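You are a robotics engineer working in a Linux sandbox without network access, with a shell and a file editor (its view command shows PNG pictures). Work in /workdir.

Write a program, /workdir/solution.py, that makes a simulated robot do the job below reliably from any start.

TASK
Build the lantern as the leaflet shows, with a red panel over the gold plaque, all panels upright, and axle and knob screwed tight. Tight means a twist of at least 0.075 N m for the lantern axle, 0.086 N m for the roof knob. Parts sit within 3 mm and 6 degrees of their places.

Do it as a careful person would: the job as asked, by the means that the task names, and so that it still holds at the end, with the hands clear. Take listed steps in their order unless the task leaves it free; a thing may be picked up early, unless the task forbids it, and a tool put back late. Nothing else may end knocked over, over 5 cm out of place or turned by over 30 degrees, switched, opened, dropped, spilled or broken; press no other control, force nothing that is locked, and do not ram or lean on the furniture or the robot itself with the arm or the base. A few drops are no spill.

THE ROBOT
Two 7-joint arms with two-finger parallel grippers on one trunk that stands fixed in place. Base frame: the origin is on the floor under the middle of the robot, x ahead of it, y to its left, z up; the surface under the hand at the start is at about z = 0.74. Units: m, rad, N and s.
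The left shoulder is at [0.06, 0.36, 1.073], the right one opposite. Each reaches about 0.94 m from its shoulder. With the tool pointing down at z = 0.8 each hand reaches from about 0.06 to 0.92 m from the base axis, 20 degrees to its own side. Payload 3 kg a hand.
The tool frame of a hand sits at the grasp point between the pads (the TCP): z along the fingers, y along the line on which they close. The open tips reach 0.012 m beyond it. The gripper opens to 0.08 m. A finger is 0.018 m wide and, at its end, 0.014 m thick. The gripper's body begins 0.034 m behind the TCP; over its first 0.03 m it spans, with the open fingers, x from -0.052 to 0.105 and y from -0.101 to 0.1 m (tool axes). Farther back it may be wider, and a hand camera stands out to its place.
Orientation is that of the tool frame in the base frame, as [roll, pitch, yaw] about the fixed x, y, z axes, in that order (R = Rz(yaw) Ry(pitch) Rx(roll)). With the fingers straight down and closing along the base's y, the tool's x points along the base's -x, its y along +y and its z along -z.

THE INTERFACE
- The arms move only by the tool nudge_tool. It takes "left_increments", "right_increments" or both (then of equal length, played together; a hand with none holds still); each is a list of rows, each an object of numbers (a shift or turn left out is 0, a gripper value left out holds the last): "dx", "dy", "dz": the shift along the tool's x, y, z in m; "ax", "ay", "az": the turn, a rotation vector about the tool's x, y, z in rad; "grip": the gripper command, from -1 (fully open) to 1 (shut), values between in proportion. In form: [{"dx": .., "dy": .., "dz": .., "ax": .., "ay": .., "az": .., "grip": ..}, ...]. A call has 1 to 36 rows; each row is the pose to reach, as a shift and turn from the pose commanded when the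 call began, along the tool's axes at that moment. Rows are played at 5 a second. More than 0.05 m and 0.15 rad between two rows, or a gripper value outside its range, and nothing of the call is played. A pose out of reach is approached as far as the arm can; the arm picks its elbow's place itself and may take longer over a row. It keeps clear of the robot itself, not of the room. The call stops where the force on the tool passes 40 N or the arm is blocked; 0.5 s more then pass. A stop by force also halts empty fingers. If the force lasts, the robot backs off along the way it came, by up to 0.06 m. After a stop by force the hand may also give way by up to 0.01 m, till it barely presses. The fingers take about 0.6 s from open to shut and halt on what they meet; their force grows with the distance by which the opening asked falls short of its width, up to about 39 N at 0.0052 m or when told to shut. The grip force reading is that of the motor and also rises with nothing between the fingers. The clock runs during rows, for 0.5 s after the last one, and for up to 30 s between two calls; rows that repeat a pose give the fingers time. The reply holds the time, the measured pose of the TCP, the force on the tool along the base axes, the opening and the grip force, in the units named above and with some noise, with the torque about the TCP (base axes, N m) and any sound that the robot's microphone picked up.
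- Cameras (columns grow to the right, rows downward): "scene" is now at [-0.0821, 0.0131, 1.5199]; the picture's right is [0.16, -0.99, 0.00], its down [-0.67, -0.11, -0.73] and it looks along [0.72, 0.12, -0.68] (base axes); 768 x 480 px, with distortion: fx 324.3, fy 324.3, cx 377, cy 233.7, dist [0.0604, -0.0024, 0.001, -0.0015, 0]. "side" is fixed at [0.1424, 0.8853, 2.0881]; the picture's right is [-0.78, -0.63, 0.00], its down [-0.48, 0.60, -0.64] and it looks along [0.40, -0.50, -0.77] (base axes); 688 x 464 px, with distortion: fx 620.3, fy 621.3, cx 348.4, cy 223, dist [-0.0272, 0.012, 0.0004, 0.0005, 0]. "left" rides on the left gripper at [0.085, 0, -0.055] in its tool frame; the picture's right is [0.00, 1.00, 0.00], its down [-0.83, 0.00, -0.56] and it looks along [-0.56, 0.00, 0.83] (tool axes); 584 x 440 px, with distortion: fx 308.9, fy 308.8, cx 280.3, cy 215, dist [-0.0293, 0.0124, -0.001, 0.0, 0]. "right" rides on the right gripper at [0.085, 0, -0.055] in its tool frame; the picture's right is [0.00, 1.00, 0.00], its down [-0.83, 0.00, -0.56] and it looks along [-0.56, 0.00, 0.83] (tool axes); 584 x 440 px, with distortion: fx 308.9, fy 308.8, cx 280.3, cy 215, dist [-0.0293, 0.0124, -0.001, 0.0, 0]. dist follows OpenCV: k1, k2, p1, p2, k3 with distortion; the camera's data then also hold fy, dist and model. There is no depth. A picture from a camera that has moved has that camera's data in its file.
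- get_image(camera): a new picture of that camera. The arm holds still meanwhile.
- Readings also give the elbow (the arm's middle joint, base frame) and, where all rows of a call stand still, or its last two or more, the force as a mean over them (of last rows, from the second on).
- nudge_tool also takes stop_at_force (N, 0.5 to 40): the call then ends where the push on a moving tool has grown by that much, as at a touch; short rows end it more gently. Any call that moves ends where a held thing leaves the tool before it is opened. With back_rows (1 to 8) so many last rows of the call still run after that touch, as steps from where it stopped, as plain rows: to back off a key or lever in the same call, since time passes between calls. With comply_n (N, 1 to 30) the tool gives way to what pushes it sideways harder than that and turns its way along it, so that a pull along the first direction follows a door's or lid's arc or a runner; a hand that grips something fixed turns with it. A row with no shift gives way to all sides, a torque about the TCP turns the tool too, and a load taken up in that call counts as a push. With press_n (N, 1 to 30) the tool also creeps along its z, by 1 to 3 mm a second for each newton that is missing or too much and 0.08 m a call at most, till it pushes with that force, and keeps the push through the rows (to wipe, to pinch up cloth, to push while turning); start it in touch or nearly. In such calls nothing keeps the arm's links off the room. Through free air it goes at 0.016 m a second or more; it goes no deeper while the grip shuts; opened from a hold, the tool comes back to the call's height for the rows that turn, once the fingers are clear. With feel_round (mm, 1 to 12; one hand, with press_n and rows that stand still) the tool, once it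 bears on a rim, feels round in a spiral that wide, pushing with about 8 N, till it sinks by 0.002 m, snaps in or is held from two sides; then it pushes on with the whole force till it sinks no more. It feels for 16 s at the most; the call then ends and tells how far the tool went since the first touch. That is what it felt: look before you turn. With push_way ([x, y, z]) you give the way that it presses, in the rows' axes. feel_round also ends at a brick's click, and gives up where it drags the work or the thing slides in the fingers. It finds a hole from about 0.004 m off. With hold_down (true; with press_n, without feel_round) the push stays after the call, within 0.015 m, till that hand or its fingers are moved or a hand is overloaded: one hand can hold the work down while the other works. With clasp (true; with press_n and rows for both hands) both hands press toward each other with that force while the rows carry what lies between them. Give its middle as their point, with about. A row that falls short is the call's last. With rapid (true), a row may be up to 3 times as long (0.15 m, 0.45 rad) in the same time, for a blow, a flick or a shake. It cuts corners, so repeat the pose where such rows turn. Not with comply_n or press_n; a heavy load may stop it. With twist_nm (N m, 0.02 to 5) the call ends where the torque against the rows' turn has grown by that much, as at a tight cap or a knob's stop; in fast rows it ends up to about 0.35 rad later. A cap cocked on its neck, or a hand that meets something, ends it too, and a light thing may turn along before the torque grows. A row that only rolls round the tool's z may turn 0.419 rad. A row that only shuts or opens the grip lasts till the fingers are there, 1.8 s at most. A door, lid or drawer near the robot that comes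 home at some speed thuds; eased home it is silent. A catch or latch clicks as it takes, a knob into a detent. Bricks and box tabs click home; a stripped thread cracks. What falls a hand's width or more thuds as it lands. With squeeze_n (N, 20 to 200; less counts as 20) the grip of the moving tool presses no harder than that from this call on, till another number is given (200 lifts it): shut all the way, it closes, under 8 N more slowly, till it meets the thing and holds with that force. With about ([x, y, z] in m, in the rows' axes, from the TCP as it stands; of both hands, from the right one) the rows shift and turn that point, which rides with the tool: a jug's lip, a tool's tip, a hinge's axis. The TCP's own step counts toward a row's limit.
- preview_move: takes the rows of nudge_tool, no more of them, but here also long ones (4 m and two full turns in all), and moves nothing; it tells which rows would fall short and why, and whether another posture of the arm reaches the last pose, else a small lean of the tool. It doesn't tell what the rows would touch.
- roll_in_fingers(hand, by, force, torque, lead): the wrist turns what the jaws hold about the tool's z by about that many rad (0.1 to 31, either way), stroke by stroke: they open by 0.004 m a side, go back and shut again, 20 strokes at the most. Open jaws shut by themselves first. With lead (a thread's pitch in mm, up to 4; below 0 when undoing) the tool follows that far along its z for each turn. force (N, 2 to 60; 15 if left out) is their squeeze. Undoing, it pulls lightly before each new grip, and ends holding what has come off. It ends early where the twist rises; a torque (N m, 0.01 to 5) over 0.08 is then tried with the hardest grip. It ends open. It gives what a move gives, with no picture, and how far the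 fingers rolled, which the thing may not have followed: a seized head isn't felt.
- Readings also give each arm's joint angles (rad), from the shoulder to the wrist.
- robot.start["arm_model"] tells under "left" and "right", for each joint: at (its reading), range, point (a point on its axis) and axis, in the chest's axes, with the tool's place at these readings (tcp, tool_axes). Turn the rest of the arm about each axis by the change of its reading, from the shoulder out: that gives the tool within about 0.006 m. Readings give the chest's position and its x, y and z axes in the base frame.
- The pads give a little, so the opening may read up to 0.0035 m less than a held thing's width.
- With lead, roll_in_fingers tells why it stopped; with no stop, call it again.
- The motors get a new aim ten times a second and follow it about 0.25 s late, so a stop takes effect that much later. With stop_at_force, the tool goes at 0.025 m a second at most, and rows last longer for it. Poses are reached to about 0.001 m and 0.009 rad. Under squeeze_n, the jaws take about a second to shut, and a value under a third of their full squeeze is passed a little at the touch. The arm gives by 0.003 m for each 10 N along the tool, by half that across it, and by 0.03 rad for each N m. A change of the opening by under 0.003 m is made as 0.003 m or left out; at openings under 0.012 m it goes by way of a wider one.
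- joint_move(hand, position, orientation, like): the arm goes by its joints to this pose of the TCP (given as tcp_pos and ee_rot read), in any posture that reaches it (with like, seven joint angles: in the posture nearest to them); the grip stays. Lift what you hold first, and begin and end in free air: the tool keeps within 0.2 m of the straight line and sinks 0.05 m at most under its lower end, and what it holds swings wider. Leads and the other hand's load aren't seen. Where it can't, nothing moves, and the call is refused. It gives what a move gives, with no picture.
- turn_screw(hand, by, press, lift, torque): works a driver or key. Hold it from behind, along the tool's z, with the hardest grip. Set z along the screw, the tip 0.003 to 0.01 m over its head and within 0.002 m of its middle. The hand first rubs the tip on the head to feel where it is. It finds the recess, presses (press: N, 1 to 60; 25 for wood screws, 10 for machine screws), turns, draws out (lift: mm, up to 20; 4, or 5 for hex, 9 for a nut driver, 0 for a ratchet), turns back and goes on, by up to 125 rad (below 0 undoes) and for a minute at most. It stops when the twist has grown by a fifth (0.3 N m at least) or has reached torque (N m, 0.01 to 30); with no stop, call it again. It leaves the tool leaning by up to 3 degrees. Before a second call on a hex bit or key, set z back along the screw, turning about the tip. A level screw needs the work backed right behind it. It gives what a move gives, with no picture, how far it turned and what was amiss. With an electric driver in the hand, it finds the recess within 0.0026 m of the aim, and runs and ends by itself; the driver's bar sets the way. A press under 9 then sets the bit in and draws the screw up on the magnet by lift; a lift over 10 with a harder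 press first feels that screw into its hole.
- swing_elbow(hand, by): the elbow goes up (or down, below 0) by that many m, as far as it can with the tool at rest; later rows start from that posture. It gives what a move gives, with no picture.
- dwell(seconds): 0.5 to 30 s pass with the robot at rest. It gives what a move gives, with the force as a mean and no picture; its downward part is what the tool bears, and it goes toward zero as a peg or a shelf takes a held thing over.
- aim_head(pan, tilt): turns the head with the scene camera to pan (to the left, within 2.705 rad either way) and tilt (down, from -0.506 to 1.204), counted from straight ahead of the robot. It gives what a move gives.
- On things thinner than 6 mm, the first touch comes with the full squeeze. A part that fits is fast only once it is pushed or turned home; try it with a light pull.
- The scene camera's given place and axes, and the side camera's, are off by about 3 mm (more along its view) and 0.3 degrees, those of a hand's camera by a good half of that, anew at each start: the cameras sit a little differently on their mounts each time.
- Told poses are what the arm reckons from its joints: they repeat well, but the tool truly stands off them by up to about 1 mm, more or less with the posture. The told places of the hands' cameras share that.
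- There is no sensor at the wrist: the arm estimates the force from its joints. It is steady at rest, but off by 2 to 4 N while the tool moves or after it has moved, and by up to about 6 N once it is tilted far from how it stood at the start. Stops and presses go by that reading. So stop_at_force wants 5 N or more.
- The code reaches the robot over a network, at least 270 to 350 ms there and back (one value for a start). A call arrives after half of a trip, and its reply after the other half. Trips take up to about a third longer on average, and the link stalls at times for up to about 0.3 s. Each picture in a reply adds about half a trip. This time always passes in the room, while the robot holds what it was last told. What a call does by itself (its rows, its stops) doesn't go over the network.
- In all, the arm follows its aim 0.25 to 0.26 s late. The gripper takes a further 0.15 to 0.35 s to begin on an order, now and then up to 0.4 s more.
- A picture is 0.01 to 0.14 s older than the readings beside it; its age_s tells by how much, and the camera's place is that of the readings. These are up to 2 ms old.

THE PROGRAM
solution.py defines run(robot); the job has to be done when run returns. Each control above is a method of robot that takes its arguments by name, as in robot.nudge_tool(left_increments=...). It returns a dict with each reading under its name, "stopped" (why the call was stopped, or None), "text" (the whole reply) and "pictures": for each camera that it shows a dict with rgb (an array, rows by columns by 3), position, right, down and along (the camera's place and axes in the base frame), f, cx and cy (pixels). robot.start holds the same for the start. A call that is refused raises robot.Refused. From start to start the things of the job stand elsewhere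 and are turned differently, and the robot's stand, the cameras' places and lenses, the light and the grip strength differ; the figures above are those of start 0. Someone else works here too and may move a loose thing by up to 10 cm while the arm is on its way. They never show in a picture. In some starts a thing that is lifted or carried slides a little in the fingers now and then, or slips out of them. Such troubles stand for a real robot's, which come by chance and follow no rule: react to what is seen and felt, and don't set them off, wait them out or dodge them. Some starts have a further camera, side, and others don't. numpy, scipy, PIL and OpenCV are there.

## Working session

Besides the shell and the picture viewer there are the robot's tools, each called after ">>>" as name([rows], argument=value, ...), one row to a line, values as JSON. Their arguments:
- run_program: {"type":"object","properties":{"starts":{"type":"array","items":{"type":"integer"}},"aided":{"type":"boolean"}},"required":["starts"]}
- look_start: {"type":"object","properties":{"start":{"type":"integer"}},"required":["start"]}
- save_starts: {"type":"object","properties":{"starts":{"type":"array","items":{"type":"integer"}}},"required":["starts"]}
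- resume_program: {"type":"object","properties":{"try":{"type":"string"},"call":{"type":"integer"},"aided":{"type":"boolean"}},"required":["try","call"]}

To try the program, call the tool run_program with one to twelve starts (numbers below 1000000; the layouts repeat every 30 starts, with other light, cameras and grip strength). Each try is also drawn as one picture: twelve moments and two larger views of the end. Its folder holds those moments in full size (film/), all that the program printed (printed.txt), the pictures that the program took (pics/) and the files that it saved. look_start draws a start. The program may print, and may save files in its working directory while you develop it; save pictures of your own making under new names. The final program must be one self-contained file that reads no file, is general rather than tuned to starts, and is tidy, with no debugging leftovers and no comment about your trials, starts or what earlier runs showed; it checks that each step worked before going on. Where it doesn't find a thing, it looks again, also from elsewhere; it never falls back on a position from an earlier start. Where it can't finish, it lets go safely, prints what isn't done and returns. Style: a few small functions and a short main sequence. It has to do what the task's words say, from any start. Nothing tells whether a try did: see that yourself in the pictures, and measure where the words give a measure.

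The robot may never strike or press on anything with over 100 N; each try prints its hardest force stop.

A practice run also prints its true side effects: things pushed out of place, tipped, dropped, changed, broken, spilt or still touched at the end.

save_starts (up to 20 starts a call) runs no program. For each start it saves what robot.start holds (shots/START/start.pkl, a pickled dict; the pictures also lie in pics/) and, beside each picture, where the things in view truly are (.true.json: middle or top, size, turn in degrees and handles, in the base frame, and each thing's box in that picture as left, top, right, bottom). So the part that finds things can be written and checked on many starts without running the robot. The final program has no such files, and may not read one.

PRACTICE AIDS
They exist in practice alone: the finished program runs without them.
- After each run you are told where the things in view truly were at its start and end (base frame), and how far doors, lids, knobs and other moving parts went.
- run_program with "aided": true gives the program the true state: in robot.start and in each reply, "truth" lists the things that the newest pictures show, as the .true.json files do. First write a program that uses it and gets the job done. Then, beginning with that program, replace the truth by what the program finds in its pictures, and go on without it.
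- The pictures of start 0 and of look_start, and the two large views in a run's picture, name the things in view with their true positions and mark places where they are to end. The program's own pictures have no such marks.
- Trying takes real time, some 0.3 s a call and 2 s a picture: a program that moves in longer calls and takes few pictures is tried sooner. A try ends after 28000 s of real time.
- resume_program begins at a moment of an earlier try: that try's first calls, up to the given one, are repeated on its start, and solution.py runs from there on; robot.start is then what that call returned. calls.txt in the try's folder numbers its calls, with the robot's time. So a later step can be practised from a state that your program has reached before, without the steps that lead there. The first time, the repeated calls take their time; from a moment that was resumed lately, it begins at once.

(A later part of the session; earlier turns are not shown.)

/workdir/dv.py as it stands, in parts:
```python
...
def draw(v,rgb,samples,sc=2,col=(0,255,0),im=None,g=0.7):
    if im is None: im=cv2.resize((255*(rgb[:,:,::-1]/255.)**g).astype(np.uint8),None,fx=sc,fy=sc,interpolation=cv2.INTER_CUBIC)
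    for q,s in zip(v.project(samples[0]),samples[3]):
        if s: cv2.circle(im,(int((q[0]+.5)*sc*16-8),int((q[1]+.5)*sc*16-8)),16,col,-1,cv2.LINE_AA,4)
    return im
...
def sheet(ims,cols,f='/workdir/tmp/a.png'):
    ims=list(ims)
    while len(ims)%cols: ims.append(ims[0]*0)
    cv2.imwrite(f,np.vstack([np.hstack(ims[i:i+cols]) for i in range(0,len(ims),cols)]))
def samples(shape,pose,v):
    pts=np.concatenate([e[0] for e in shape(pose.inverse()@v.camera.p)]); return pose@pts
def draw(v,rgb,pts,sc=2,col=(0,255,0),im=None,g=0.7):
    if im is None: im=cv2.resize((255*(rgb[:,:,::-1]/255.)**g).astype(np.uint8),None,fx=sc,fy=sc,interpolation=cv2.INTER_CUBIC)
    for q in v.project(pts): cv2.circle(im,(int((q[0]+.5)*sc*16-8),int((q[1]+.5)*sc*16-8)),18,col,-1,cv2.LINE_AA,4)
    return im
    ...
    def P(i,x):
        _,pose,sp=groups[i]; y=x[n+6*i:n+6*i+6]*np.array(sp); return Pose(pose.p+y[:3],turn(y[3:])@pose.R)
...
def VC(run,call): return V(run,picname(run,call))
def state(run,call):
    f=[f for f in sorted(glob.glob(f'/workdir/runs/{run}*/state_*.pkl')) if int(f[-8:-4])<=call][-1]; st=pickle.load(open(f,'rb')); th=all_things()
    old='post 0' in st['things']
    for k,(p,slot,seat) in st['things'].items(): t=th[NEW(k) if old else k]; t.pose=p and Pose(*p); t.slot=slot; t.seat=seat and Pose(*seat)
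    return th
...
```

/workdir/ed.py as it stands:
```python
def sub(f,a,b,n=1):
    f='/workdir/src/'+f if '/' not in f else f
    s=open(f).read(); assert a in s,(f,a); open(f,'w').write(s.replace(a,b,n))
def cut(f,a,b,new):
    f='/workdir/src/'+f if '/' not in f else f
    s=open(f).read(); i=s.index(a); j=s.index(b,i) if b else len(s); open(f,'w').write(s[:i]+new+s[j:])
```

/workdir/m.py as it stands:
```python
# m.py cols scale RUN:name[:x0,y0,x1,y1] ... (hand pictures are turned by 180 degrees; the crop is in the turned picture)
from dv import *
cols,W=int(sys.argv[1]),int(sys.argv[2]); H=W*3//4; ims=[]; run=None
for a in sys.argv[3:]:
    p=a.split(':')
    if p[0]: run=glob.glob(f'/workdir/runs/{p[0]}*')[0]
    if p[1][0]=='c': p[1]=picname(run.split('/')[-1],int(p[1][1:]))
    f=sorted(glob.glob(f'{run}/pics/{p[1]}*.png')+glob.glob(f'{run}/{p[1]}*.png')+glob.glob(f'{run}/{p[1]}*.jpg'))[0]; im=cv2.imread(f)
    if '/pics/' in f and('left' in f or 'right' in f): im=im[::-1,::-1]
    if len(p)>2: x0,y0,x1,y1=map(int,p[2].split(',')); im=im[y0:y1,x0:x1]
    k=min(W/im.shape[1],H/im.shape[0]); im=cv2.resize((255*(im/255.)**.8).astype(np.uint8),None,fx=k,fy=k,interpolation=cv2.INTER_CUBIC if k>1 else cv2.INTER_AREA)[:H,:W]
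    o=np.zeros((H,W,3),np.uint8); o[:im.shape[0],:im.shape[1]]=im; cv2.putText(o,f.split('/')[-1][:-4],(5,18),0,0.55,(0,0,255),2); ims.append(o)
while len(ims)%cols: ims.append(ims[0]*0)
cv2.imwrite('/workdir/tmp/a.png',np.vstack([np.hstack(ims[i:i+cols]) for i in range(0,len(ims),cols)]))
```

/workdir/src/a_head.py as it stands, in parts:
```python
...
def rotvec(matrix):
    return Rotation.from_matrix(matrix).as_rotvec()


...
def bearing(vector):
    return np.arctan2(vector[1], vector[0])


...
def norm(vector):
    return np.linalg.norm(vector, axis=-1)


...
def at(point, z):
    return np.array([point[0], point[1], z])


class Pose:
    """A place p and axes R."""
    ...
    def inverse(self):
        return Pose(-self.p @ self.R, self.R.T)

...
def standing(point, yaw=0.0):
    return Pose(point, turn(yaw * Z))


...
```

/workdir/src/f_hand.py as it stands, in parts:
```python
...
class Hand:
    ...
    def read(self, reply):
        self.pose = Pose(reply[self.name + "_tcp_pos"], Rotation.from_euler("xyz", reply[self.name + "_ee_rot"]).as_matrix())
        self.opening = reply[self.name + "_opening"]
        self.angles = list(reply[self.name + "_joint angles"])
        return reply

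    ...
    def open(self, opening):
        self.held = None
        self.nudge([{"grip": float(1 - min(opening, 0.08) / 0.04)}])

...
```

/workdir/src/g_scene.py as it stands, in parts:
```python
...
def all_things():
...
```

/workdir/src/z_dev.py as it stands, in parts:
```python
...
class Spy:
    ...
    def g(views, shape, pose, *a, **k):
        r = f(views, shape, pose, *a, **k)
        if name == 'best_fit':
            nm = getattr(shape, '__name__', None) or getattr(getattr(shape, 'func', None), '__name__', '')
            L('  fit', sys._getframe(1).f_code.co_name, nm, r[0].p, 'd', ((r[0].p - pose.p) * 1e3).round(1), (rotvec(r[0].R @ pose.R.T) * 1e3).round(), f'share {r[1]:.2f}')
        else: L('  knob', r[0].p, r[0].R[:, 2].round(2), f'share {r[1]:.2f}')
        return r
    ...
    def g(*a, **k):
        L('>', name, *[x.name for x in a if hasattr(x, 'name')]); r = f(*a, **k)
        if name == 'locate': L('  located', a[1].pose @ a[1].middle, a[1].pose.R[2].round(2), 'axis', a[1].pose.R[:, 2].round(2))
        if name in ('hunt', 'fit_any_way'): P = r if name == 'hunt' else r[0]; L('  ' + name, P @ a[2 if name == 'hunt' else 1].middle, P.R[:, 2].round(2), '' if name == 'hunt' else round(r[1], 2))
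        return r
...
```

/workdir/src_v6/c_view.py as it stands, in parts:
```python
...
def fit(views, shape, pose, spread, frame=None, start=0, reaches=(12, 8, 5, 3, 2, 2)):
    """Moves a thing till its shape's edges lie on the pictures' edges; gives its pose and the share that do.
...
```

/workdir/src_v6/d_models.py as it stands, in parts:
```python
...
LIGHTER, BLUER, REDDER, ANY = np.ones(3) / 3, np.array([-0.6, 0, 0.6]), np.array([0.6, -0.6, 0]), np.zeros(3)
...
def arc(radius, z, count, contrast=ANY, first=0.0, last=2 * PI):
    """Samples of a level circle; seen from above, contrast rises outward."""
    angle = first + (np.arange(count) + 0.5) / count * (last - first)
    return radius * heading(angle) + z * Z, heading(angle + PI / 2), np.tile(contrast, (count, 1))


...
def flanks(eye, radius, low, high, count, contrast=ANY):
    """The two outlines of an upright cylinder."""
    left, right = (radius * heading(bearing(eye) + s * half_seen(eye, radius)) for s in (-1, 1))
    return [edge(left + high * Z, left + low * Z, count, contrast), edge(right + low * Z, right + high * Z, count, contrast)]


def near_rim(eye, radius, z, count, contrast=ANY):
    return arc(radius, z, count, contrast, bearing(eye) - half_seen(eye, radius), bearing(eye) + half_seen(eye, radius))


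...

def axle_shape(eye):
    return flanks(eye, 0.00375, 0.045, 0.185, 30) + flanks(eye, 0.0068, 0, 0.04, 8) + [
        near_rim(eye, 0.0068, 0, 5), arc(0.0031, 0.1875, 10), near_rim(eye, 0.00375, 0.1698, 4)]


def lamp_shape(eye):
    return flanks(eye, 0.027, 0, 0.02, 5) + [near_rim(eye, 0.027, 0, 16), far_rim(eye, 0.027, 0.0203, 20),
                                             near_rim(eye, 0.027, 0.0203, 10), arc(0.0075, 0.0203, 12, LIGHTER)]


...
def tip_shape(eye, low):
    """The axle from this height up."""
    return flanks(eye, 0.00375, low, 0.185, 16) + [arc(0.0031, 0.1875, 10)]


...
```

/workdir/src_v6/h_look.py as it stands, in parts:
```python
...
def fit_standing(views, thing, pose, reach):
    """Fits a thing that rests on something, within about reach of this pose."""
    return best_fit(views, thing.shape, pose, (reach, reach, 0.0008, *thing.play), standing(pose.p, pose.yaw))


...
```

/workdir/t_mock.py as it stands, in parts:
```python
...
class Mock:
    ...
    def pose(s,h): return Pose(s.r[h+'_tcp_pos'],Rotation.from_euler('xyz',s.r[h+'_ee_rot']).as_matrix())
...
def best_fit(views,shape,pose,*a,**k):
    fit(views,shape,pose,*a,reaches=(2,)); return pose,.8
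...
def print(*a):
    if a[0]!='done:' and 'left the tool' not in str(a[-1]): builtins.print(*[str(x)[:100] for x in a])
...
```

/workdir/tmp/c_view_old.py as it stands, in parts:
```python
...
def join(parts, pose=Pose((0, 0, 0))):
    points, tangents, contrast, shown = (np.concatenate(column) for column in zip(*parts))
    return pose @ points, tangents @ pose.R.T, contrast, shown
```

```bash
cd /workdir && python - <<'E'
from ed import *
cut('d_models.py','def axle_shape(','def lamp_shape(','''def axle_shape(eye):
    shoulder = [arc(0.0068, 0.041, 4, ANY, bearing(eye) + first, bearing(eye) + first + 0.75) for first in (1.6, -2.35)]
    return shoulder + flanks(eye, 0.0068, 0.012, 0.04, 4) + tip_shape(eye, 0.045)


''')
sub('d_models.py','flanks(eye, 0.00375, low, 0.185, 16) + [arc(0.0031, 0.1875, 10)]','flanks(eye, 0.00375, low, 0.185, 16) + [arc(0.0031, 0.1873, 12)] + [near_rim(eye, 0.00375, 0.17, 14, -LIGHTER)] * (low < 0.17)')
E
cat > t11.py <<'E'
__name__='x'; exec(open('t10.py').read())
DATA=[(r,a,b,c,np.array([.584,.205,.76]) if '102' in r else p,q) for r,a,b,c,p,q in DATA]
ax=all_things()['axle']; dice=np.random.default_rng(0); E=[]
for r,a,b,c,p,q in DATA:
    vs=[VC(r,a),VC(r,b)]; P,_=fit(vs,axle_shape,Pose(p),(.001,.001,.0002,.002,.002,0),reaches=(4,3,2,2))
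    for _ in range(20):
        P0=standing(at(P.p+dice.normal(0,.003,3),.76))
        P1,s1=fit_standing(vs[:1],ax,P0,.004); P2,s2=fit_standing(vs[1:],ax,P1,.002); e=(norm((P1.p-P.p)[:2]),norm((P2.p-P.p)[:2])); E.append(e)
        if max(e)>.002: print(r,((P0.p-P.p)*1e3).round(1),np.round(e,4),round(s1,2),round(s2,2))
    # held
    v=VC(r,c); H=[]
    for dz,dx in((0,0),(.004,0),(-.004,0),(0,.002)):
        Q=Pose(at(q,v.tool.p[2]-.168+dz)+dx*v.tool.R[:,0])
        near=best_fit([v],axle_shape,Q,(0.001, 0.0004, 0.0015, 0.004, 0.01, 0.02),v.tool); far=best_fit([v],axle_shape,Q,(0.002, 0.0004, 0.007, 0.004, 0.012, 0.02),v.tool)
        H.append(f"{((near[0].p-q)@v.tool.R*1e3).round(1)[::2]} {near[1]:.2f} {((far[0].p-q)@v.tool.R*1e3).round(1)[::2]} {far[1]:.2f}")
    print(r[-3:],' | '.join(H))
print(np.percentile(np.array(E)*1e3,[50,90,100],axis=0).T)
E
python t11.py
```

```text
023_start36 [ 5.4  3.9 -0.1] [0.0032 0.0003] 0.48 0.82
t36 [0.1 0.8] 0.65 [ 1.6 -0.3] 0.73 | [ 1.1 -0.1] 0.75 [ 1.6 -0.3] 0.71 | [-0.1  4.1] 0.52 [ 1.6 -0.2] 0.73 | [ 1.7 -0.3] 0.72 [ 1.8 -0.4] 0.72
t48 [0.2 1. ] 0.75 [ 1.7 -0.3] 0.84 | [0.7 0.2] 0.82 [ 1.7 -0.3] 0.84 | [0.1 6.4] 0.59 [ 1.7 -0.2] 0.84 | [ 1.8 -0.1] 0.86 [ 2.  -0.4] 0.86
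t49 [-0.2  1.3] 0.65 [ 2.5 -0. ] 0.75 | [0.5 0.6] 0.70 [ 2.5 -0.1] 0.74 | [-0.6  3.5] 0.56 [2.5 0. ] 0.76 | [2.3 0. ] 0.75 [ 2.8 -0.2] 0.73
024_start37 [-2.9 -9.3 -0.1] [0.0082 0.0081] 0.27 0.25
t37 [-0.4 -0.3] 0.74 [ 0.6 -4.1] 0.84 | [ 0.2 -3.1] 0.75 [-0.2 -2.6] 0.77 | [-1.4  0.3] 0.80 [-1.7  0.4] 0.80 | [ 1.  -1.4] 0.72 [ 0.6 -3.6] 0.75
024_start51 [ 8.3  3.1 -0.3] [0.0065 0.005 ] 0.39 0.43
t51 [-0.9 -0.6] 0.59 [ 0.8 -3.7] 0.65 | [ 0.2 -2.8] 0.76 [ 0.3 -3. ] 0.76 | [-0.7  2.9] 0.56 [ 0.3 -2.9] 0.76 | [ 0.9 -1.6] 0.62 [-0.6 -1.1] 0.64
024_start55 [-11.3   0.8  -0.3] [0.0092 0.0069] 0.47 0.47
t55 [-0.1  0. ] 0.64 [-0.3  0.3] 0.65 | [ 1.2 -3.7] 0.64 [ 1.8 -4. ] 0.68 | [-0.5  0.4] 0.65 [-0.3  0.3] 0.66 | [ 2.  -0.7] 0.57 [ 2.8 -5.3] 0.69
102 [ 0.6 -1.7] 0.47 [1.  2.2] 0.47 | [ 1. -2.] 0.47 [1.  0.5] 0.44 | [0.5 2.6] 0.44 [2.6 8.1] 0.54 | [ 2.2 -2.5] 0.51 [6.3 0.2] 0.64
028_start76 [ -0.8 -11.7  -0. ] [0.0087 0.0078] 0.16 0.31
t76 [-0.8 -0.2] 0.41 [ 1.6 -5.1] 0.39 | [ 0.4 -2.5] 0.38 [ 0.  -8.9] 0.41 | [-0.4  2.7] 0.47 [-1.9  2.9] 0.50 | [ 1.3 -1.3] 0.38 [-0.2 -1.1] 0.38
028_start79 [ 5.8  5.6 -0.2] [0.005 0.001] 0.53 0.82
t79 [-0.   0.1] 0.81 [-0.1  0.2] 0.81 | [ 0.5 -2.7] 0.83 [ 0.8 -2.7] 0.85 | [-0.   0.4] 0.80 [ 0.8 -2.7] 0.81 | [ 1.3 -0.7] 0.77 [ 0.6 -0.4] 0.82
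t90 [-0.1 -0.6] 0.55 [-0.1 -0.7] 0.58 | [ 1.1 -3.1] 0.60 [ 1.2 -3.1] 0.61 | [-0.7  2.7] 0.50 [ 1.2 -3. ] 0.60 | [ 1.3 -1.5] 0.54 [ 1.  -1.6] 0.55
[[0.4693 0.9125 9.2022]
 [0.4141 0.8003 8.0535]]
```

```bash
cd /workdir && python - <<'E'
import re,glob,numpy as np
n=0
for f in sorted(glob.glob('runs/02[3-8]*/log.txt')):
    rows=re.findall(r'\[(\d+) \d+s\] +fit see_held (\w+) \[.*?\] d \[(.*?)\] \[(.*?)\] share ([\d.]+)',open(f).read())
    for a,b in zip(rows[::2],rows[1::2]):
        n+=1; g=lambda s:np.array(s.split(),float)
        if np.linalg.norm(g(a[2]))>1.6 or np.linalg.norm(g(a[3]))>10 or float(b[4])>float(a[4])+.08 or float(a[4])<.45: print(f[5:16],a[0],a[1][:6],g(a[2]),g(a[3]),a[4],'|',g(b[2]),g(b[3]),b[4])
print(n)
E
```

```text
023_start36 39 knob_s [ 0.2 -0.1  1.2] [-1. -1.  0.] 0.36 | [-0.7  0.5  1.7] [-2. -3. -1.] 0.37
024_start37 204 panel_ [-0.2 -0.1  0.3] [ 2. -0. 11.] 0.64 | [-1.3  1.   1.7] [7. 4. 8.] 0.63
024_start37 218 panel_ [-0.3 -0.5 -0.4] [-7.  1. 17.] 0.57 | [-1.  -7.4 -1.6] [-59.   8.  -3.] 0.58
024_start37 243 panel_ [ 0.4 -0.1 -0.4] [-4. -0. 19.] 0.63 | [ 0.5 -0.1 -0.5] [-4. -0. 20.] 0.63
024_start37 255 panel_ [ 0.3 -0.6 -0. ] [ -3.  -2. -10.] 0.63 | [ 0.4 -0.7  0. ] [ -4.  -2. -10.] 0.63
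024_start37 272 panel_ [-0.4 -0.1  0.8] [ -2.   2. -10.] 0.56 | [-0.3 -0.3  1.2] [  0.   1. -11.] 0.55
024_start37 308 knob_s [-0.  -0.1  0.2] [-0.  0. -0.] 0.50 | [ 1.3 -0.8  0. ] [-16. -36.  -1.] 0.62
024_start51 105 post_s [-0.8  0.5  0.3] [ 5.  2. -9.] 0.64 | [-1.5  0.7  0.4] [ 6.  5. -5.] 0.64
024_start55 113 lamp_s [ 1.3 -1.1  0.1] [ 3.  3. -1.] 0.65 | [ 1.4 -1.2 -0. ] [ 4.  4. -1.] 0.69
024_start55 224 panel_ [-0.1 -0.   0.1] [-3.  4. -9.] 0.52 | [-11.3  -8.7   0.4] [-77.  99.  -5.] 0.57
028_start10 54 knob_s [ 0.  -0.   1.4] [ 0. -2. -1.] 0.38 | [ 0.  -0.   1.4] [ 0. -1. -0.] 0.38
028_start10 95 knob_s [ 0.1 -0.   0.1] [-0.  0. -1.] 0.48 | [ 1.9 -0.3 -0.8] [0. 1. 1.] 0.65
028_start10 108 knob_s [-0.9  0.2  2.9] [-1. -2.  1.] 0.43 | [-1.   0.2  2.9] [-0. -1.  1.] 0.44
028_start10 170 axle_s [ 0.4  0.3 -2.5] [-0. -4.  0.] 0.56 | [-3.5  2.4  0.2] [ 6. 10.  0.] 0.59
028_start76 38 knob_s [ 0.  -0.2  0.1] [ 0. -0.  0.] 0.59 | [ 0.1 -0.3  1.9] [ 1. -1.  1.] 0.80
028_start76 250 panel_ [ 1.1 -0.7 -0.5] [-6. -6.  6.] 0.54 | [ 0.1 -1.  -0.6] [-1. -0.  0.] 0.50
028_start76 267 panel_ [-0.5 -0.3  0.2] [ -1.   4. -11.] 0.55 | [-0.4 -0.4  0.4] [ -1.   2. -10.] 0.54
028_start79 290 post_s [0.1 0.9 0. ] [  5.   0. -10.] 0.64 | [-0.2  1.5  0.2] [  8.   2. -10.] 0.65
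028_start79 423 panel_ [-0.3 -0.5 -0.1] [-2.  5.  9.] 0.71 | [-0.3 -0.5 -0.1] [-2.  5.  8.] 0.71
028_start90 294 panel_ [-0.1  0.1 -0.4] [ 3.  1. 10.] 0.45 | [-0.1  0.1 -0.4] [2. 1. 9.] 0.45
028_start90 309 panel_ [-0.3 -0.5  0.2] [ -3.   4. -20.] 0.59 | [-0.3 -0.6  0.3] [ -3.   4. -20.] 0.58
028_start90 327 panel_ [-0.3 -0.2 -0.2] [-2. -1. 11.] 0.48 | [-2.  -0.3  5.5] [-2.  4. 13.] 0.50
028_start90 347 roof_s [-0.3 -0.5 -0.2] [ 2.  0. -1.] 0.21 | [-0.3 -0.5 -0.2] [ 2. -1. -1.] 0.21
028_start90 359 roof_s [-0.3 -0.5 -0. ] [ 1.  1. -1.] 0.21 | [-0.2 -0.9 -0.5] [-5. -3.  5.] 0.22
140
```

```bash
cd /workdir && W=230 ./l 028_start90 334 360 | grep -v -e search -e 'fit st [bcdl]' | cut -c1-200 | head -40; ./l 028_start76 280 293 | cut -c1-170; ./l 028_start79 446 452 | cut -c1-170
```

```text
[335 875s] nudge r 14 [.6504 .1131 .9738] F [-.6 1.5 .2] o .05 .1 q [.5 .8 .3 1.2 -.2 1.2 -1.5]
[336 875s] fit height_over_seat panel_top [.6499 .1127 .7619] d [.1 -.8 -1.1] [0 0 8] share .99
[336 875s] fit height_over_seat panel_top [.6499 .1125 .7624] d [.1 -1 -8.6] [0 0 8] share .99
[336 875s] fit height_over_seat panel_top [.6501 .1107 .7759] d [.3 -2.7 -3.1] [1 0 5] share .28
[336 875s] fit height_over_seat panel_top [.6502 .1099 .7855] d [.4 -3.6 -2.5] [2 0 8] share .17
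[336 875s] fit height_over_seat panel_top [.6503 .1087 .7933] d [.5 -4.8 -3.7] [2 0 -8] share .09
[336 875s] PRINT done: yellow panel on side 6
[336 875s] plan roof left [0 0 .052] .029 twists -2.86 -1.51 stretch .712 .613 cost 3.6 2.1 lean .72 [.6568 .0399 .8795] .0s
[337 882s] nudge r 23 [.4198 -.4984 1.1217] F [-.4 2.2 -.4] o .05 .2 q [-.2 -.5 -.1 2.5 -.1 1.2 -.3]
[338 888s] nudge l 20 [.6564 .0385 .9922] F [.3 -.4 -.8] o .0497 .0 q [.4 .6 .3 1.5 -.9 1.4 -1]
[339 888s] fit see_lantern <lambda> [.6574 .0396 .7402] d [.6 -.4 .2] [0 0 21] share .43
[339 888s] > take roof left
[340 893s] nudge l 17 [.9466 .4034 .839] F [.4 1.4 -1.0] o .0467 .0 q [-.2 1.3 .3 .8 -.9 .4 -2.3]
[341 893s] fit st roof [.9491 .4045 .7407] d [2.1 .3 .7] [1 0 10] share .72
[342 897s] nudge l 2 {sf: 10} [.9481 .4049 .7928] F [-1.0 .6 -1.6] o .0467 .1 q [-.2 1.4 .2 .7 -.9 .4 -2.3]
[343 897s] fit st roof [.9495 .4048 .741] d [.4 .3 .2] [1 1 -1] share .70
[344 899s] nudge l 1 {squeeze_n: 200} [.9482 .4051 .7929] F [-1.3 .7 -1.5] o .0286 32.5 q [-.2 1.4 .2 .7 -.9 .4 -2.3]
[345 907s] nudge l 35 [.7805 .0608 1.0282] F [.3 .0 -2.4] o .0278 33.0 q [.4 .9 .2 1 -.9 1.4 -1.4]
[346 910s] nudge l 9 [.6571 .0386 1.018] F [.0 -.6 -3.0] o .0278 33.0 q [.5 .6 .3 1.5 -.8 1.5 -1]
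[347 910s] fit see_held roof [.6575 .0384 .9655] d [-.3 -.5 -.2] [2 0 -1] share .21
[347 910s] fit see_held roof [.6576 .0384 .9655] d [-.3 -.5 -.2] [2 -1 -1] share .21
[347 910s] PRINT trouble: the roof isnt seen in the fingers
[347 910s] > recover
[348 914s] dwell r 0 {seconds: 2} [.42 -.4987 1.1221] F [-1.8 .8 .4] o .05 .0 q [-.2 -.5 -.1 2.5 -.1 1.2 -.3]
[349 915s] nudge r 1 [.4201 -.4986 1.122] F [-1.9 1.0 .5] o .0651 .0 q [-.2 -.5 -.1 2.5 -.1 1.2 -.3]
[350 916s] nudge r 2 [.4199 -.4985 1.1726] F [-1.0 .0 .6] o .0651 .1 q [-.2 -.6 -.1 2.3 -.1 1.3 -.3]
[351 918s] nudge r 5 [.4201 -.4998 1.1194] F [-1.1 1.1 .5] o .0651 .1 q [-.2 -.5 -.1 2.5 -.1 1.2 -.3]
[351 918s] > survey
[352 924s] nudge l 24 [.6591 .2801 1.1192] F [1.1 .1 -2.5] o .0278 33.2 q [.1 .4 0 1.4 0 1.7 .1]
[353 928s] nudge r 11 [.658 -.198 1.1213] F [.5 1.3 .4] o .0799 .0 q [.1 .5 .2 1.3 0 1.8 .3]
[356 928s] knob [.6835 -.4626 .7522] [0 1 0] share .58
[357 935s] nudge r 11 [.4204 -.5005 1.122] F [.2 1.7 .3] o .0799 .1 q [-.2 -.5 -.1 2.5 -.1 1.2 -.3]
[358 940s] nudge l 24 [.6562 .0384 1.0176] F [-.7 .0 -.8] o .0278 33.2 q [.5 .6 .3 1.5 -.8 1.4 -1]
[359 940s] fit see_held roof [.657 .0384 .9653] d [-.3 -.5 0] [1 1 -1] share .21
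[359 940s] fit see_held roof [.6571 .038 .9649] d [-.2 -.9 -.5] [-5 -3 5] share .22
[359 940s] PRINT trouble: the roof isnt seen in the fingers
[359 940s] > recover
[360 944s] dwell r 0 {seconds: 2} [.4208 -.5004 1.1219] F [-1.2 1.9 .9] o .0799 .0 q [-.2 -.5 -.1 2.5 -.1 1.2 -.3]
[280 717s] fit st panel [.7457 -.3623 .7479] d [.2 -.6 -.2] [-1 -2 4] share .48
[281 719s] nudge r 1 {squeeze_n: 200} [.7387 -.3567 .8604] F [-1.2 1.2 -1.1] o .005 34.0 q [-.5 .8 .6 1.7 -.6 .8 -.6]
[282 727s] nudge r 35 [.6867 .0388 1.0326] F [-.2 1.3 -1.1] o .005 34.1 q [.2 .8 .6 1.2 -.4 1.3 .7]
[283 729s] nudge r 5 [.6415 .0711 1.0219] F [-.3 -.5 2.7] o .005 34.2 q [.2 .7 .6 1.3 -.4 1.3 .9]
[284 729s] fit see_held panel [.6414 .0718 .9089] d [.2 .2 0] [2 -1 -7] share .62
[284 729s] fit see_held panel [.6415 .0718 .9109] d [.3 .2 2.1] [3 0 -9] share .59
[284 729s] fit see_lantern <lambda> [.6339 -.0006 .7399] d [-.2 2 -.1] [0 0 -7] share .43
[285 731s] nudge r 1 [.6413 .0732 1.0065] F [1.2 -.5 1.4] o .005 34.2 q [.2 .7 .6 1.3 -.4 1.2 .9]
[286 735s] nudge r 2 {sf: 8} [.6413 .0733 .921] F [.1 .6 1.2] o .005 34.0 q [.2 .8 .6 1.4 -.5 1.1 1]
[287 737s] nudge r 1 [.6414 .0733 .9212] F [.2 .7 1.5] o .0211 .1 q [.2 .8 .6 1.4 -.5 1.1 1]
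[288 738s] nudge r 2 [.642 .0728 .9906] F [-.5 -1.6 -.2] o .0211 .1 q [.2 .7 .6 1.3 -.4 1.2 .9]
[289 740s] nudge r 8 [.6407 .0733 .9747] F [-1.9 .3 .8] o .0502 .0 q [.1 .8 .7 1.4 -.5 1.2 .3]
[291 744s] nudge r 14 [.6401 .0732 .9747] F [.9 -.5 1.3] o .0502 .1 q [0 .9 .9 1.4 -.7 1.3 -1.2]
[292 744s] fit height_over_seat panel_top [.6408 .073 .763] d [0 .1 0] [0 0 10] share .59
[292 744s] fit height_over_seat panel_top [.6405 .07 .7703] d [-.3 -3 -.7] [1 0 8] share .96
[292 744s] fit height_over_seat panel_top [.6403 .0684 .7745] d [-.4 -4.6 -4.5] [2 0 2] share .96
[292 744s] fit height_over_seat panel_top [.6404 .069 .7843] d [-.4 -4 -3.7] [2 0 2] share .50
[292 744s] fit height_over_seat panel_top [.6409 .0745 .7991] d [.1 1.5 2.1] [-1 0 9] share .19
[292 744s] PRINT trouble: the yellow panel 3 isnt seen in its place
[292 744s] > recover
[293 747s] nudge l 1 [.4183 .4981 1.1206] F [-1.2 .7 1.1] o .0545 .1 q [-.3 -.5 -.1 2.5 0 1.2 -.3]
[446 1293s] nudge r 8 [.7358 .0044 .9752] F [-.1 .5 1.7] o .0502 .1 q [.5 .8 .1 1.1 0 1.3 -1.6]
[448 1297s] nudge r 14 [.7365 .0031 .9753] F [-1.5 .4 1.5] o .0502 .1 q [.6 .8 -.2 1.1 .1 1.3 -.1]
[449 1297s] fit height_over_seat panel_top [.7359 .0044 .7649] d [0 0 1.9] [0 0 -7] share .95
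[449 1297s] fit height_over_seat panel_top [.7359 .0044 .7649] d [0 0 -6.1] [0 0 -8] share .95
[449 1297s] fit height_over_seat panel_top [.7374 .0044 .7708] d [1.6 0 -8.2] [0 1 -8] share .70
[449 1297s] fit height_over_seat panel_top [.7343 .0044 .777] d [-1.5 0 -11] [0 -1 -5] share .56
[449 1297s] fit height_over_seat panel_top [.7391 .0044 .795] d [3.3 0 -2] [0 2 -1] share .26
[449 1297s] PRINT done: yellow panel on side 4
[449 1297s] plan yellow panel 3 right [0 0 .113] .005 twists -1.40 -.11 stretch .708 .622 cost 2.0 2.4 lean .00 [.6242 .067 .8095] .0s
[449 1297s] > take yellow panel 3 right
[450 1303s] nudge r 18 [.8541 -.291 .9158] F [-.2 -.1 .8] o .0231 .1 q [.3 1.1 -.4 .8 .4 1.3 1.3]
[451 1303s] fit st panel [.858 -.2874 .748] d [4.8 3.4 0] [0 0 -6] share .21
[451 1303s] PRINT trouble: the yellow panel 3 isnt seen where it was
[451 1303s] > recover
[452 1305s] nudge l 1 [.4205 .5009 1.1195] F [.5 .2 .1] o .0545 .1 q [-.2 -.5 -.1 2.5 -.1 1.2 -.3]
```

```bash
cd /workdir && python m.py 3 500 028_start90:c347 :c339 028_start76:c290 :c292 028_start79:c451 028_start90:film/11; ls runs/028_start90/film
```

```text
00_0s.png
01_39s.png
02_90s.png
03_141s.png
04_195s.png
05_425s.png
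06_590s.png
07_914s.png
08_970s.png
09_1024s.png
10_1139s.png
11_1228s.png
```

View /workdir/tmp/a.png

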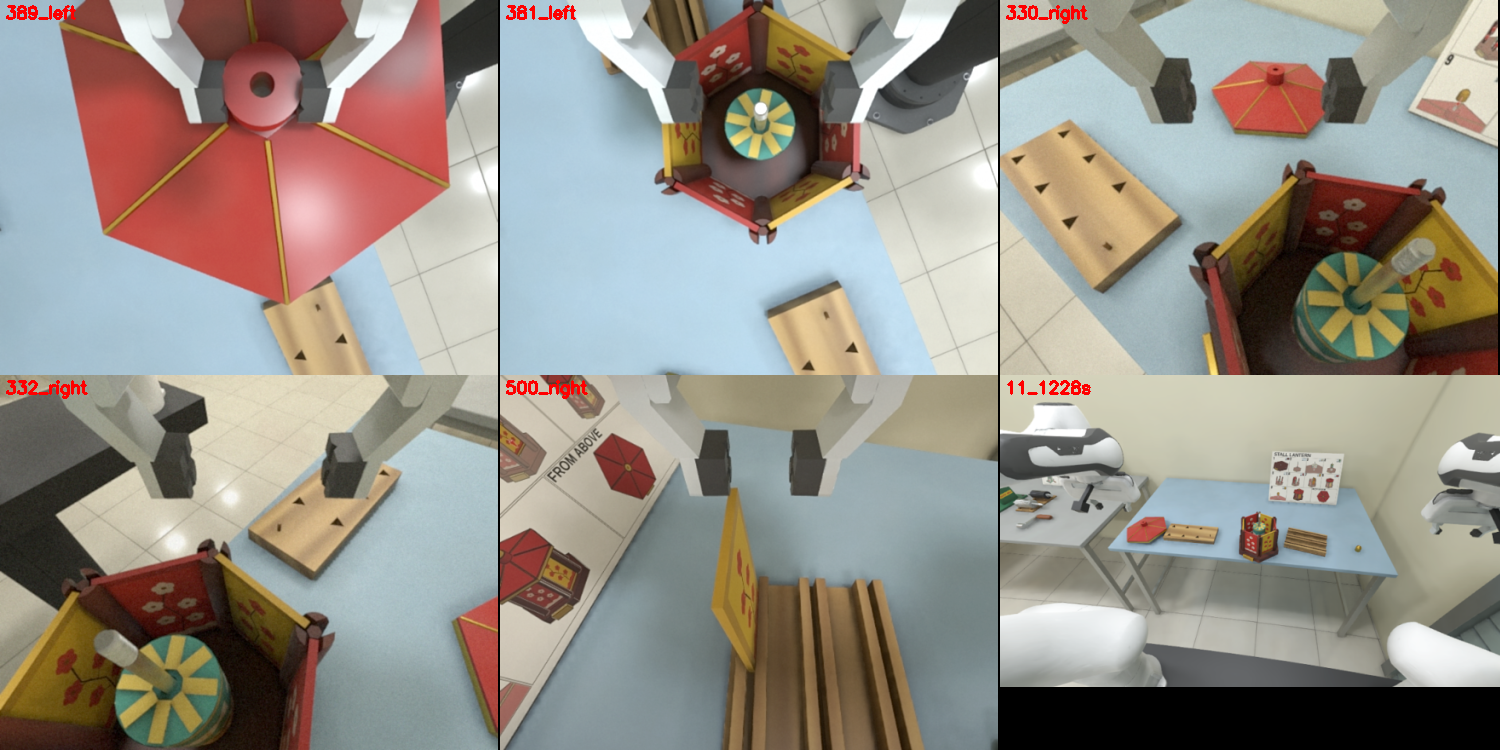

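```bash
cd /workdir && cat > t12.py <<'E'
exec(open('dv.py').read())
r='028_start90'; roof=all_things()['roof']; ims=[]
v=VC(r,343); th=state(r,336)
P,s=fit_standing([v],roof,standing((.9495,.4048,.741),th['roof'].pose.yaw),.002); print(P.p,rotvec(P.R),s); ims.append(draw(v,v.rgb,samples(roof_shape,P,v),sc=1.3))
hold=v.tool.inverse()@P; v=VC(r,347); Q=v.tool@hold
ims.append(draw(v,v.rgb,samples(roof_shape,Q,v),sc=1.3))
for sp in((0.001, 0.0004, 0.0015, 0.004, 0.01, 0.02),(.002,.001,.002,.03,.06,.05)):
    P,s=best_fit([v],roof_shape,Q,sp,v.tool); print(P.p-Q.p,rotvec(P.R@Q.R.T)@v.tool.R,s)
ims.append(draw(v,v.rgb,samples(roof_shape,P,v),sc=1.3))
sheet(ims,2)
E
python t12.py
```

```text
[0.9494 0.4051 0.7407] [0.002  0.001  0.3441] 0.5767019033324694
[-0.0006 -0.0003  0.0004] [0.0001 0.0011 0.0015] 0.17972293556227115
[-0.0007 -0.0004 -0.0003] [ 0.0847  0.0013 -0.0978] 0.5766316201814673
```

View /workdir/tmp/a.png

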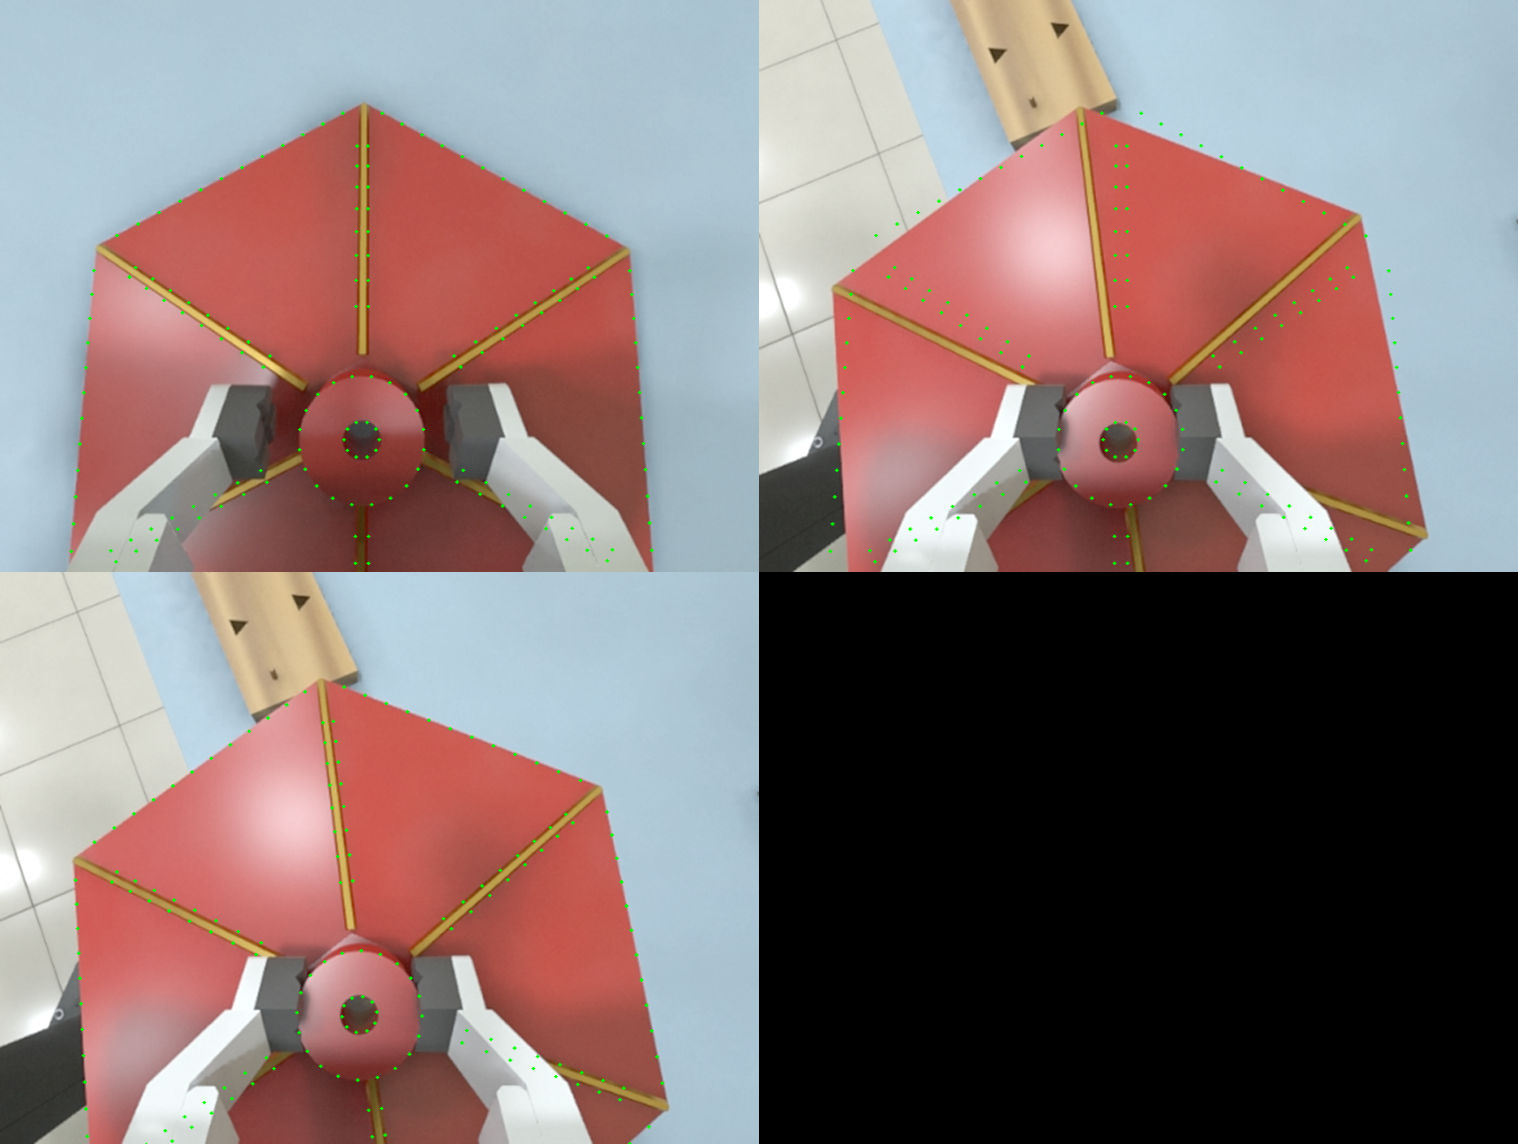

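```bash
cd /workdir && for r in $(ls runs | grep '^02[3-8]'); do [ -f runs/$r/log.txt ] && { echo "== $r"; ./l $r 0 999 'plan knob|\] +knob \[' | awk '/plan/{p=1} p{print; n++} /knob \[/&&!/plan/{p=0}' | sed 's/twists//; s/stretch//; s/cost//' | cut -c1-130 | head -8; }; done 2>/dev/null | grep -B1 -e plan -e 'knob \[' | grep -v '^--' | head -90; python m.py 4 400 028_start79:c132 :c30 028_start102:c3 :c4
```

```text
== 023_start36
[30 53s] plan knob right  -1.41 -.82  .565 .521  .6 .2 lean .00 [.648 -.214 .7522] .0s
[50 94s] knob [.6331 -.2095 .74] [0 0 1] share .78
== 024_start37
[28 53s] plan knob left  -.75 1.29  .632 .640  2.2 1.4 lean .54 [.68 .538 .7425] .0s
[42 88s] knob [.6795 .5382 .74] [0 0 1] share .80
[300 713s] plan knob left  -.02 .15  .567 .594  .0 3.4 lean .00 [.6334 .0026 .9345] .1s
== 024_start43
[19 40s] plan knob right  -1.21 -.32  .417 .639  1.1 1.2 lean .54 [.588 -.47 .7425] .0s
[32 65s] knob [.7033 -.3861 .7522] [.02 1 0] share .35
== 024_start51
[19 40s] plan knob left  .92 .21  .428 .667  1.0 1.2 lean .54 [.596 .534 .7425] .0s
[32 67s] knob [.5968 .5335 .74] [0 0 1] share .67
== 024_start55
[18 38s] plan knob left  .33 -.09  .362 .444  .2 .1 lean .00 [.516 .578 .7522] .0s
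[30 63s] knob [.5126 .5804 .7522] [.93 .36 0] share .72
[30 63s] plan knob left  -.08 .07  .622 .373  2.1 .8 lean .84 [.516 .582 .7425] .0s
[43 86s] knob [.6678 .5778 .74] [0 0 1] share .79
[46 98s] plan knob left  1.19 -.45  .655 .415  1.4 .9 lean .84 [.556 .598 .7425] .0s
[59 124s] knob [.555 .5988 .74] [0 0 1] share .56
== 027_start70
[29 70s] plan knob left [-.004 0 .013] .025  .70 .67  .317 .433  .9 .9 lean .40 [.536 .618 .7522] .0s
[43 105s] knob [.5331 .6211 .7522] [.4 .92 0] share .73
[43 105s] plan knob left [-.004 0 .013] .025  .64 -.01  .627 .477  2.3 .9 lean .84 [.596 .678 .7425] .1s
[74 195s] knob [.533 .6206 .7522] [.38 .92 0] share .73
[74 195s] plan knob left [-.004 0 .013] .025  -2.48 -.59  .568 .631  1.7 1.3 lean .54 [.516 .666 .7425] .0s
[86 222s] knob [.5151 .6641 .74] [0 0 1] share .75
== 027_start71
[29 67s] plan knob right [-.004 0 .013] .025  .55 1.97  .407 .440  2.4 1.8 lean .54 [.588 -.298 .7425] .0s
[41 94s] knob [.5892 -.2989 .74] [0 0 1] share .76
== 027_start72
[18 37s] plan knob right [-.004 0 .013] .025  -.35 -.09  .682 .395  1.3 .8 lean .84 [.544 -.582 .7425] .1s
[31 65s] knob [.5427 -.5793 .74] [0 0 1] share .77
== 027_start73
[20 46s] plan knob right [-.004 0 .013] .025  -1.20 -.20  .416 .661  1.1 1.2 lean .54 [.588 -.538 .7425] .1s
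[33 78s] knob [.5895 -.5386 .74] [0 0 1] share .76
== 028_start102
[47 118s] plan knob right [-.004 0 .013] .025  -.36 .02  .681 .360  1.3 .8 lean .84 [.552 -.37 .7425] .1s
[59 144s] knob [.556 -.3693 .74] [0 0 1] share .00
[88 225s] plan knob right [-.004 0 .013] .025  .54 .33  .344 .477  .1 .1 lean .00 [.552 -.582 .7522] .0s
[100 248s] knob [.549 -.5817 .7522] [1 -.07 0] share .73
[100 248s] plan knob right [-.004 0 .013] .025  .35 .06  .646 .364  1.2 .8 lean .84 [.556 -.39 .7425] .0s
[113 273s] knob [.5582 -.3902 .74] [0 0 1] share .00
[142 351s] plan knob right [-.004 0 .013] .025  .72 -.10  .334 .649  1.0 1.1 lean .54 [.556 -.582 .7425] .0s
[154 376s] knob [.5554 -.5818 .74] [0 0 1] share .53
== 028_start76
[31 79s] plan knob right [-.004 0 .013] .025  -.43 -.95  .410 .542  .9 1.5 lean .54 [.552 -.406 .7425] .1s
[43 106s] knob [.554 -.4055 .74] [0 0 1] share .65
== 028_start79
[102 344s] plan knob left [-.004 0 .013] .025  -.32 1.51  .464 .690  3.9 1.8 lean .00 [.808 .538 .7522] .0s
[116 380s] knob [.8096 .5351 .7522] [-.2 .98 0] share .77
[116 380s] plan knob left [-.004 0 .013] .025  -1.61 -2.35  .707 .694  2.8 3.5 lean .54 [.656 -.238 .7425] .0s
[132 431s] knob [.6645 -.223 .7522] [-.54 -.84 0] share .37
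== 028_start90
[20 51s] plan knob right [-.004 0 .013] .025  .95 .26  .670 .537  .8 .1 lean .00 [.648 -.486 .7522] .0s
[35 92s] knob [.6459 -.4891 .7522] [1 .06 0] share .73
[35 92s] plan knob right [-.004 0 .013] .025  .27 .14  .712 .487  3.1 .8 lean .84 [.688 -.446 .7425] .0s
[48 117s] knob [.6874 -.4469 .74] [0 0 1] share .56
```

View /workdir/tmp/a.png

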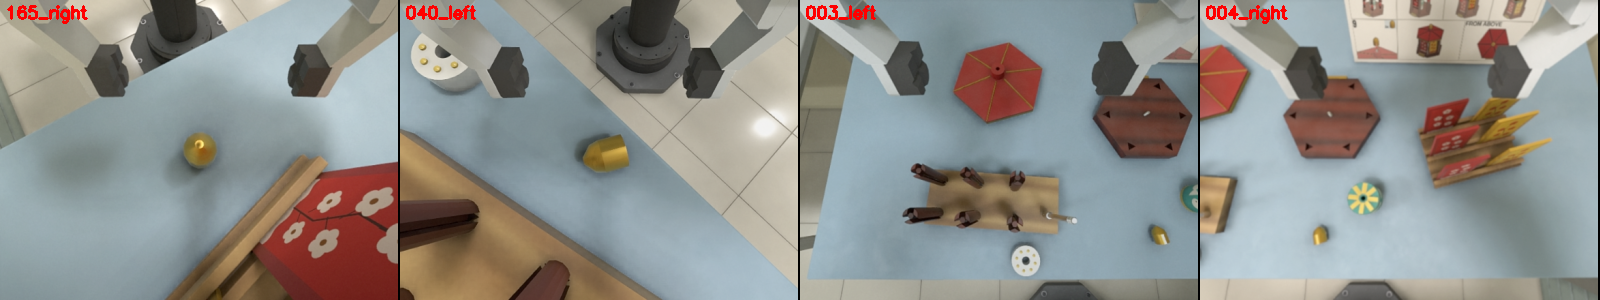

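```bash
cd /workdir && ./l 028_start76 292 335 'search \[base|fit st base' | head -8;  ./l 028_start90 350 380 'search \[base|fit st base'| head -9; ./l 028_start79 452 471 'search|fit st|knob' | head -24; ./l 028_start90 116 135 'search \[base|fit st base|located'
```

```text
[470 1338s] search [base] [.68 .002 .74] yaw 2.63 score .61
[470 1338s] search [roof] [.94 .29 .74] yaw .93 score .93
[470 1338s] search [block] [.716 .354 .74] yaw .24 score .67
[470 1338s] search [] [.796 -.246 .74] yaw -1.32 score .86
[470 1338s] search [leaflet] [1.004 -.318 .74] yaw .09 score .87
```

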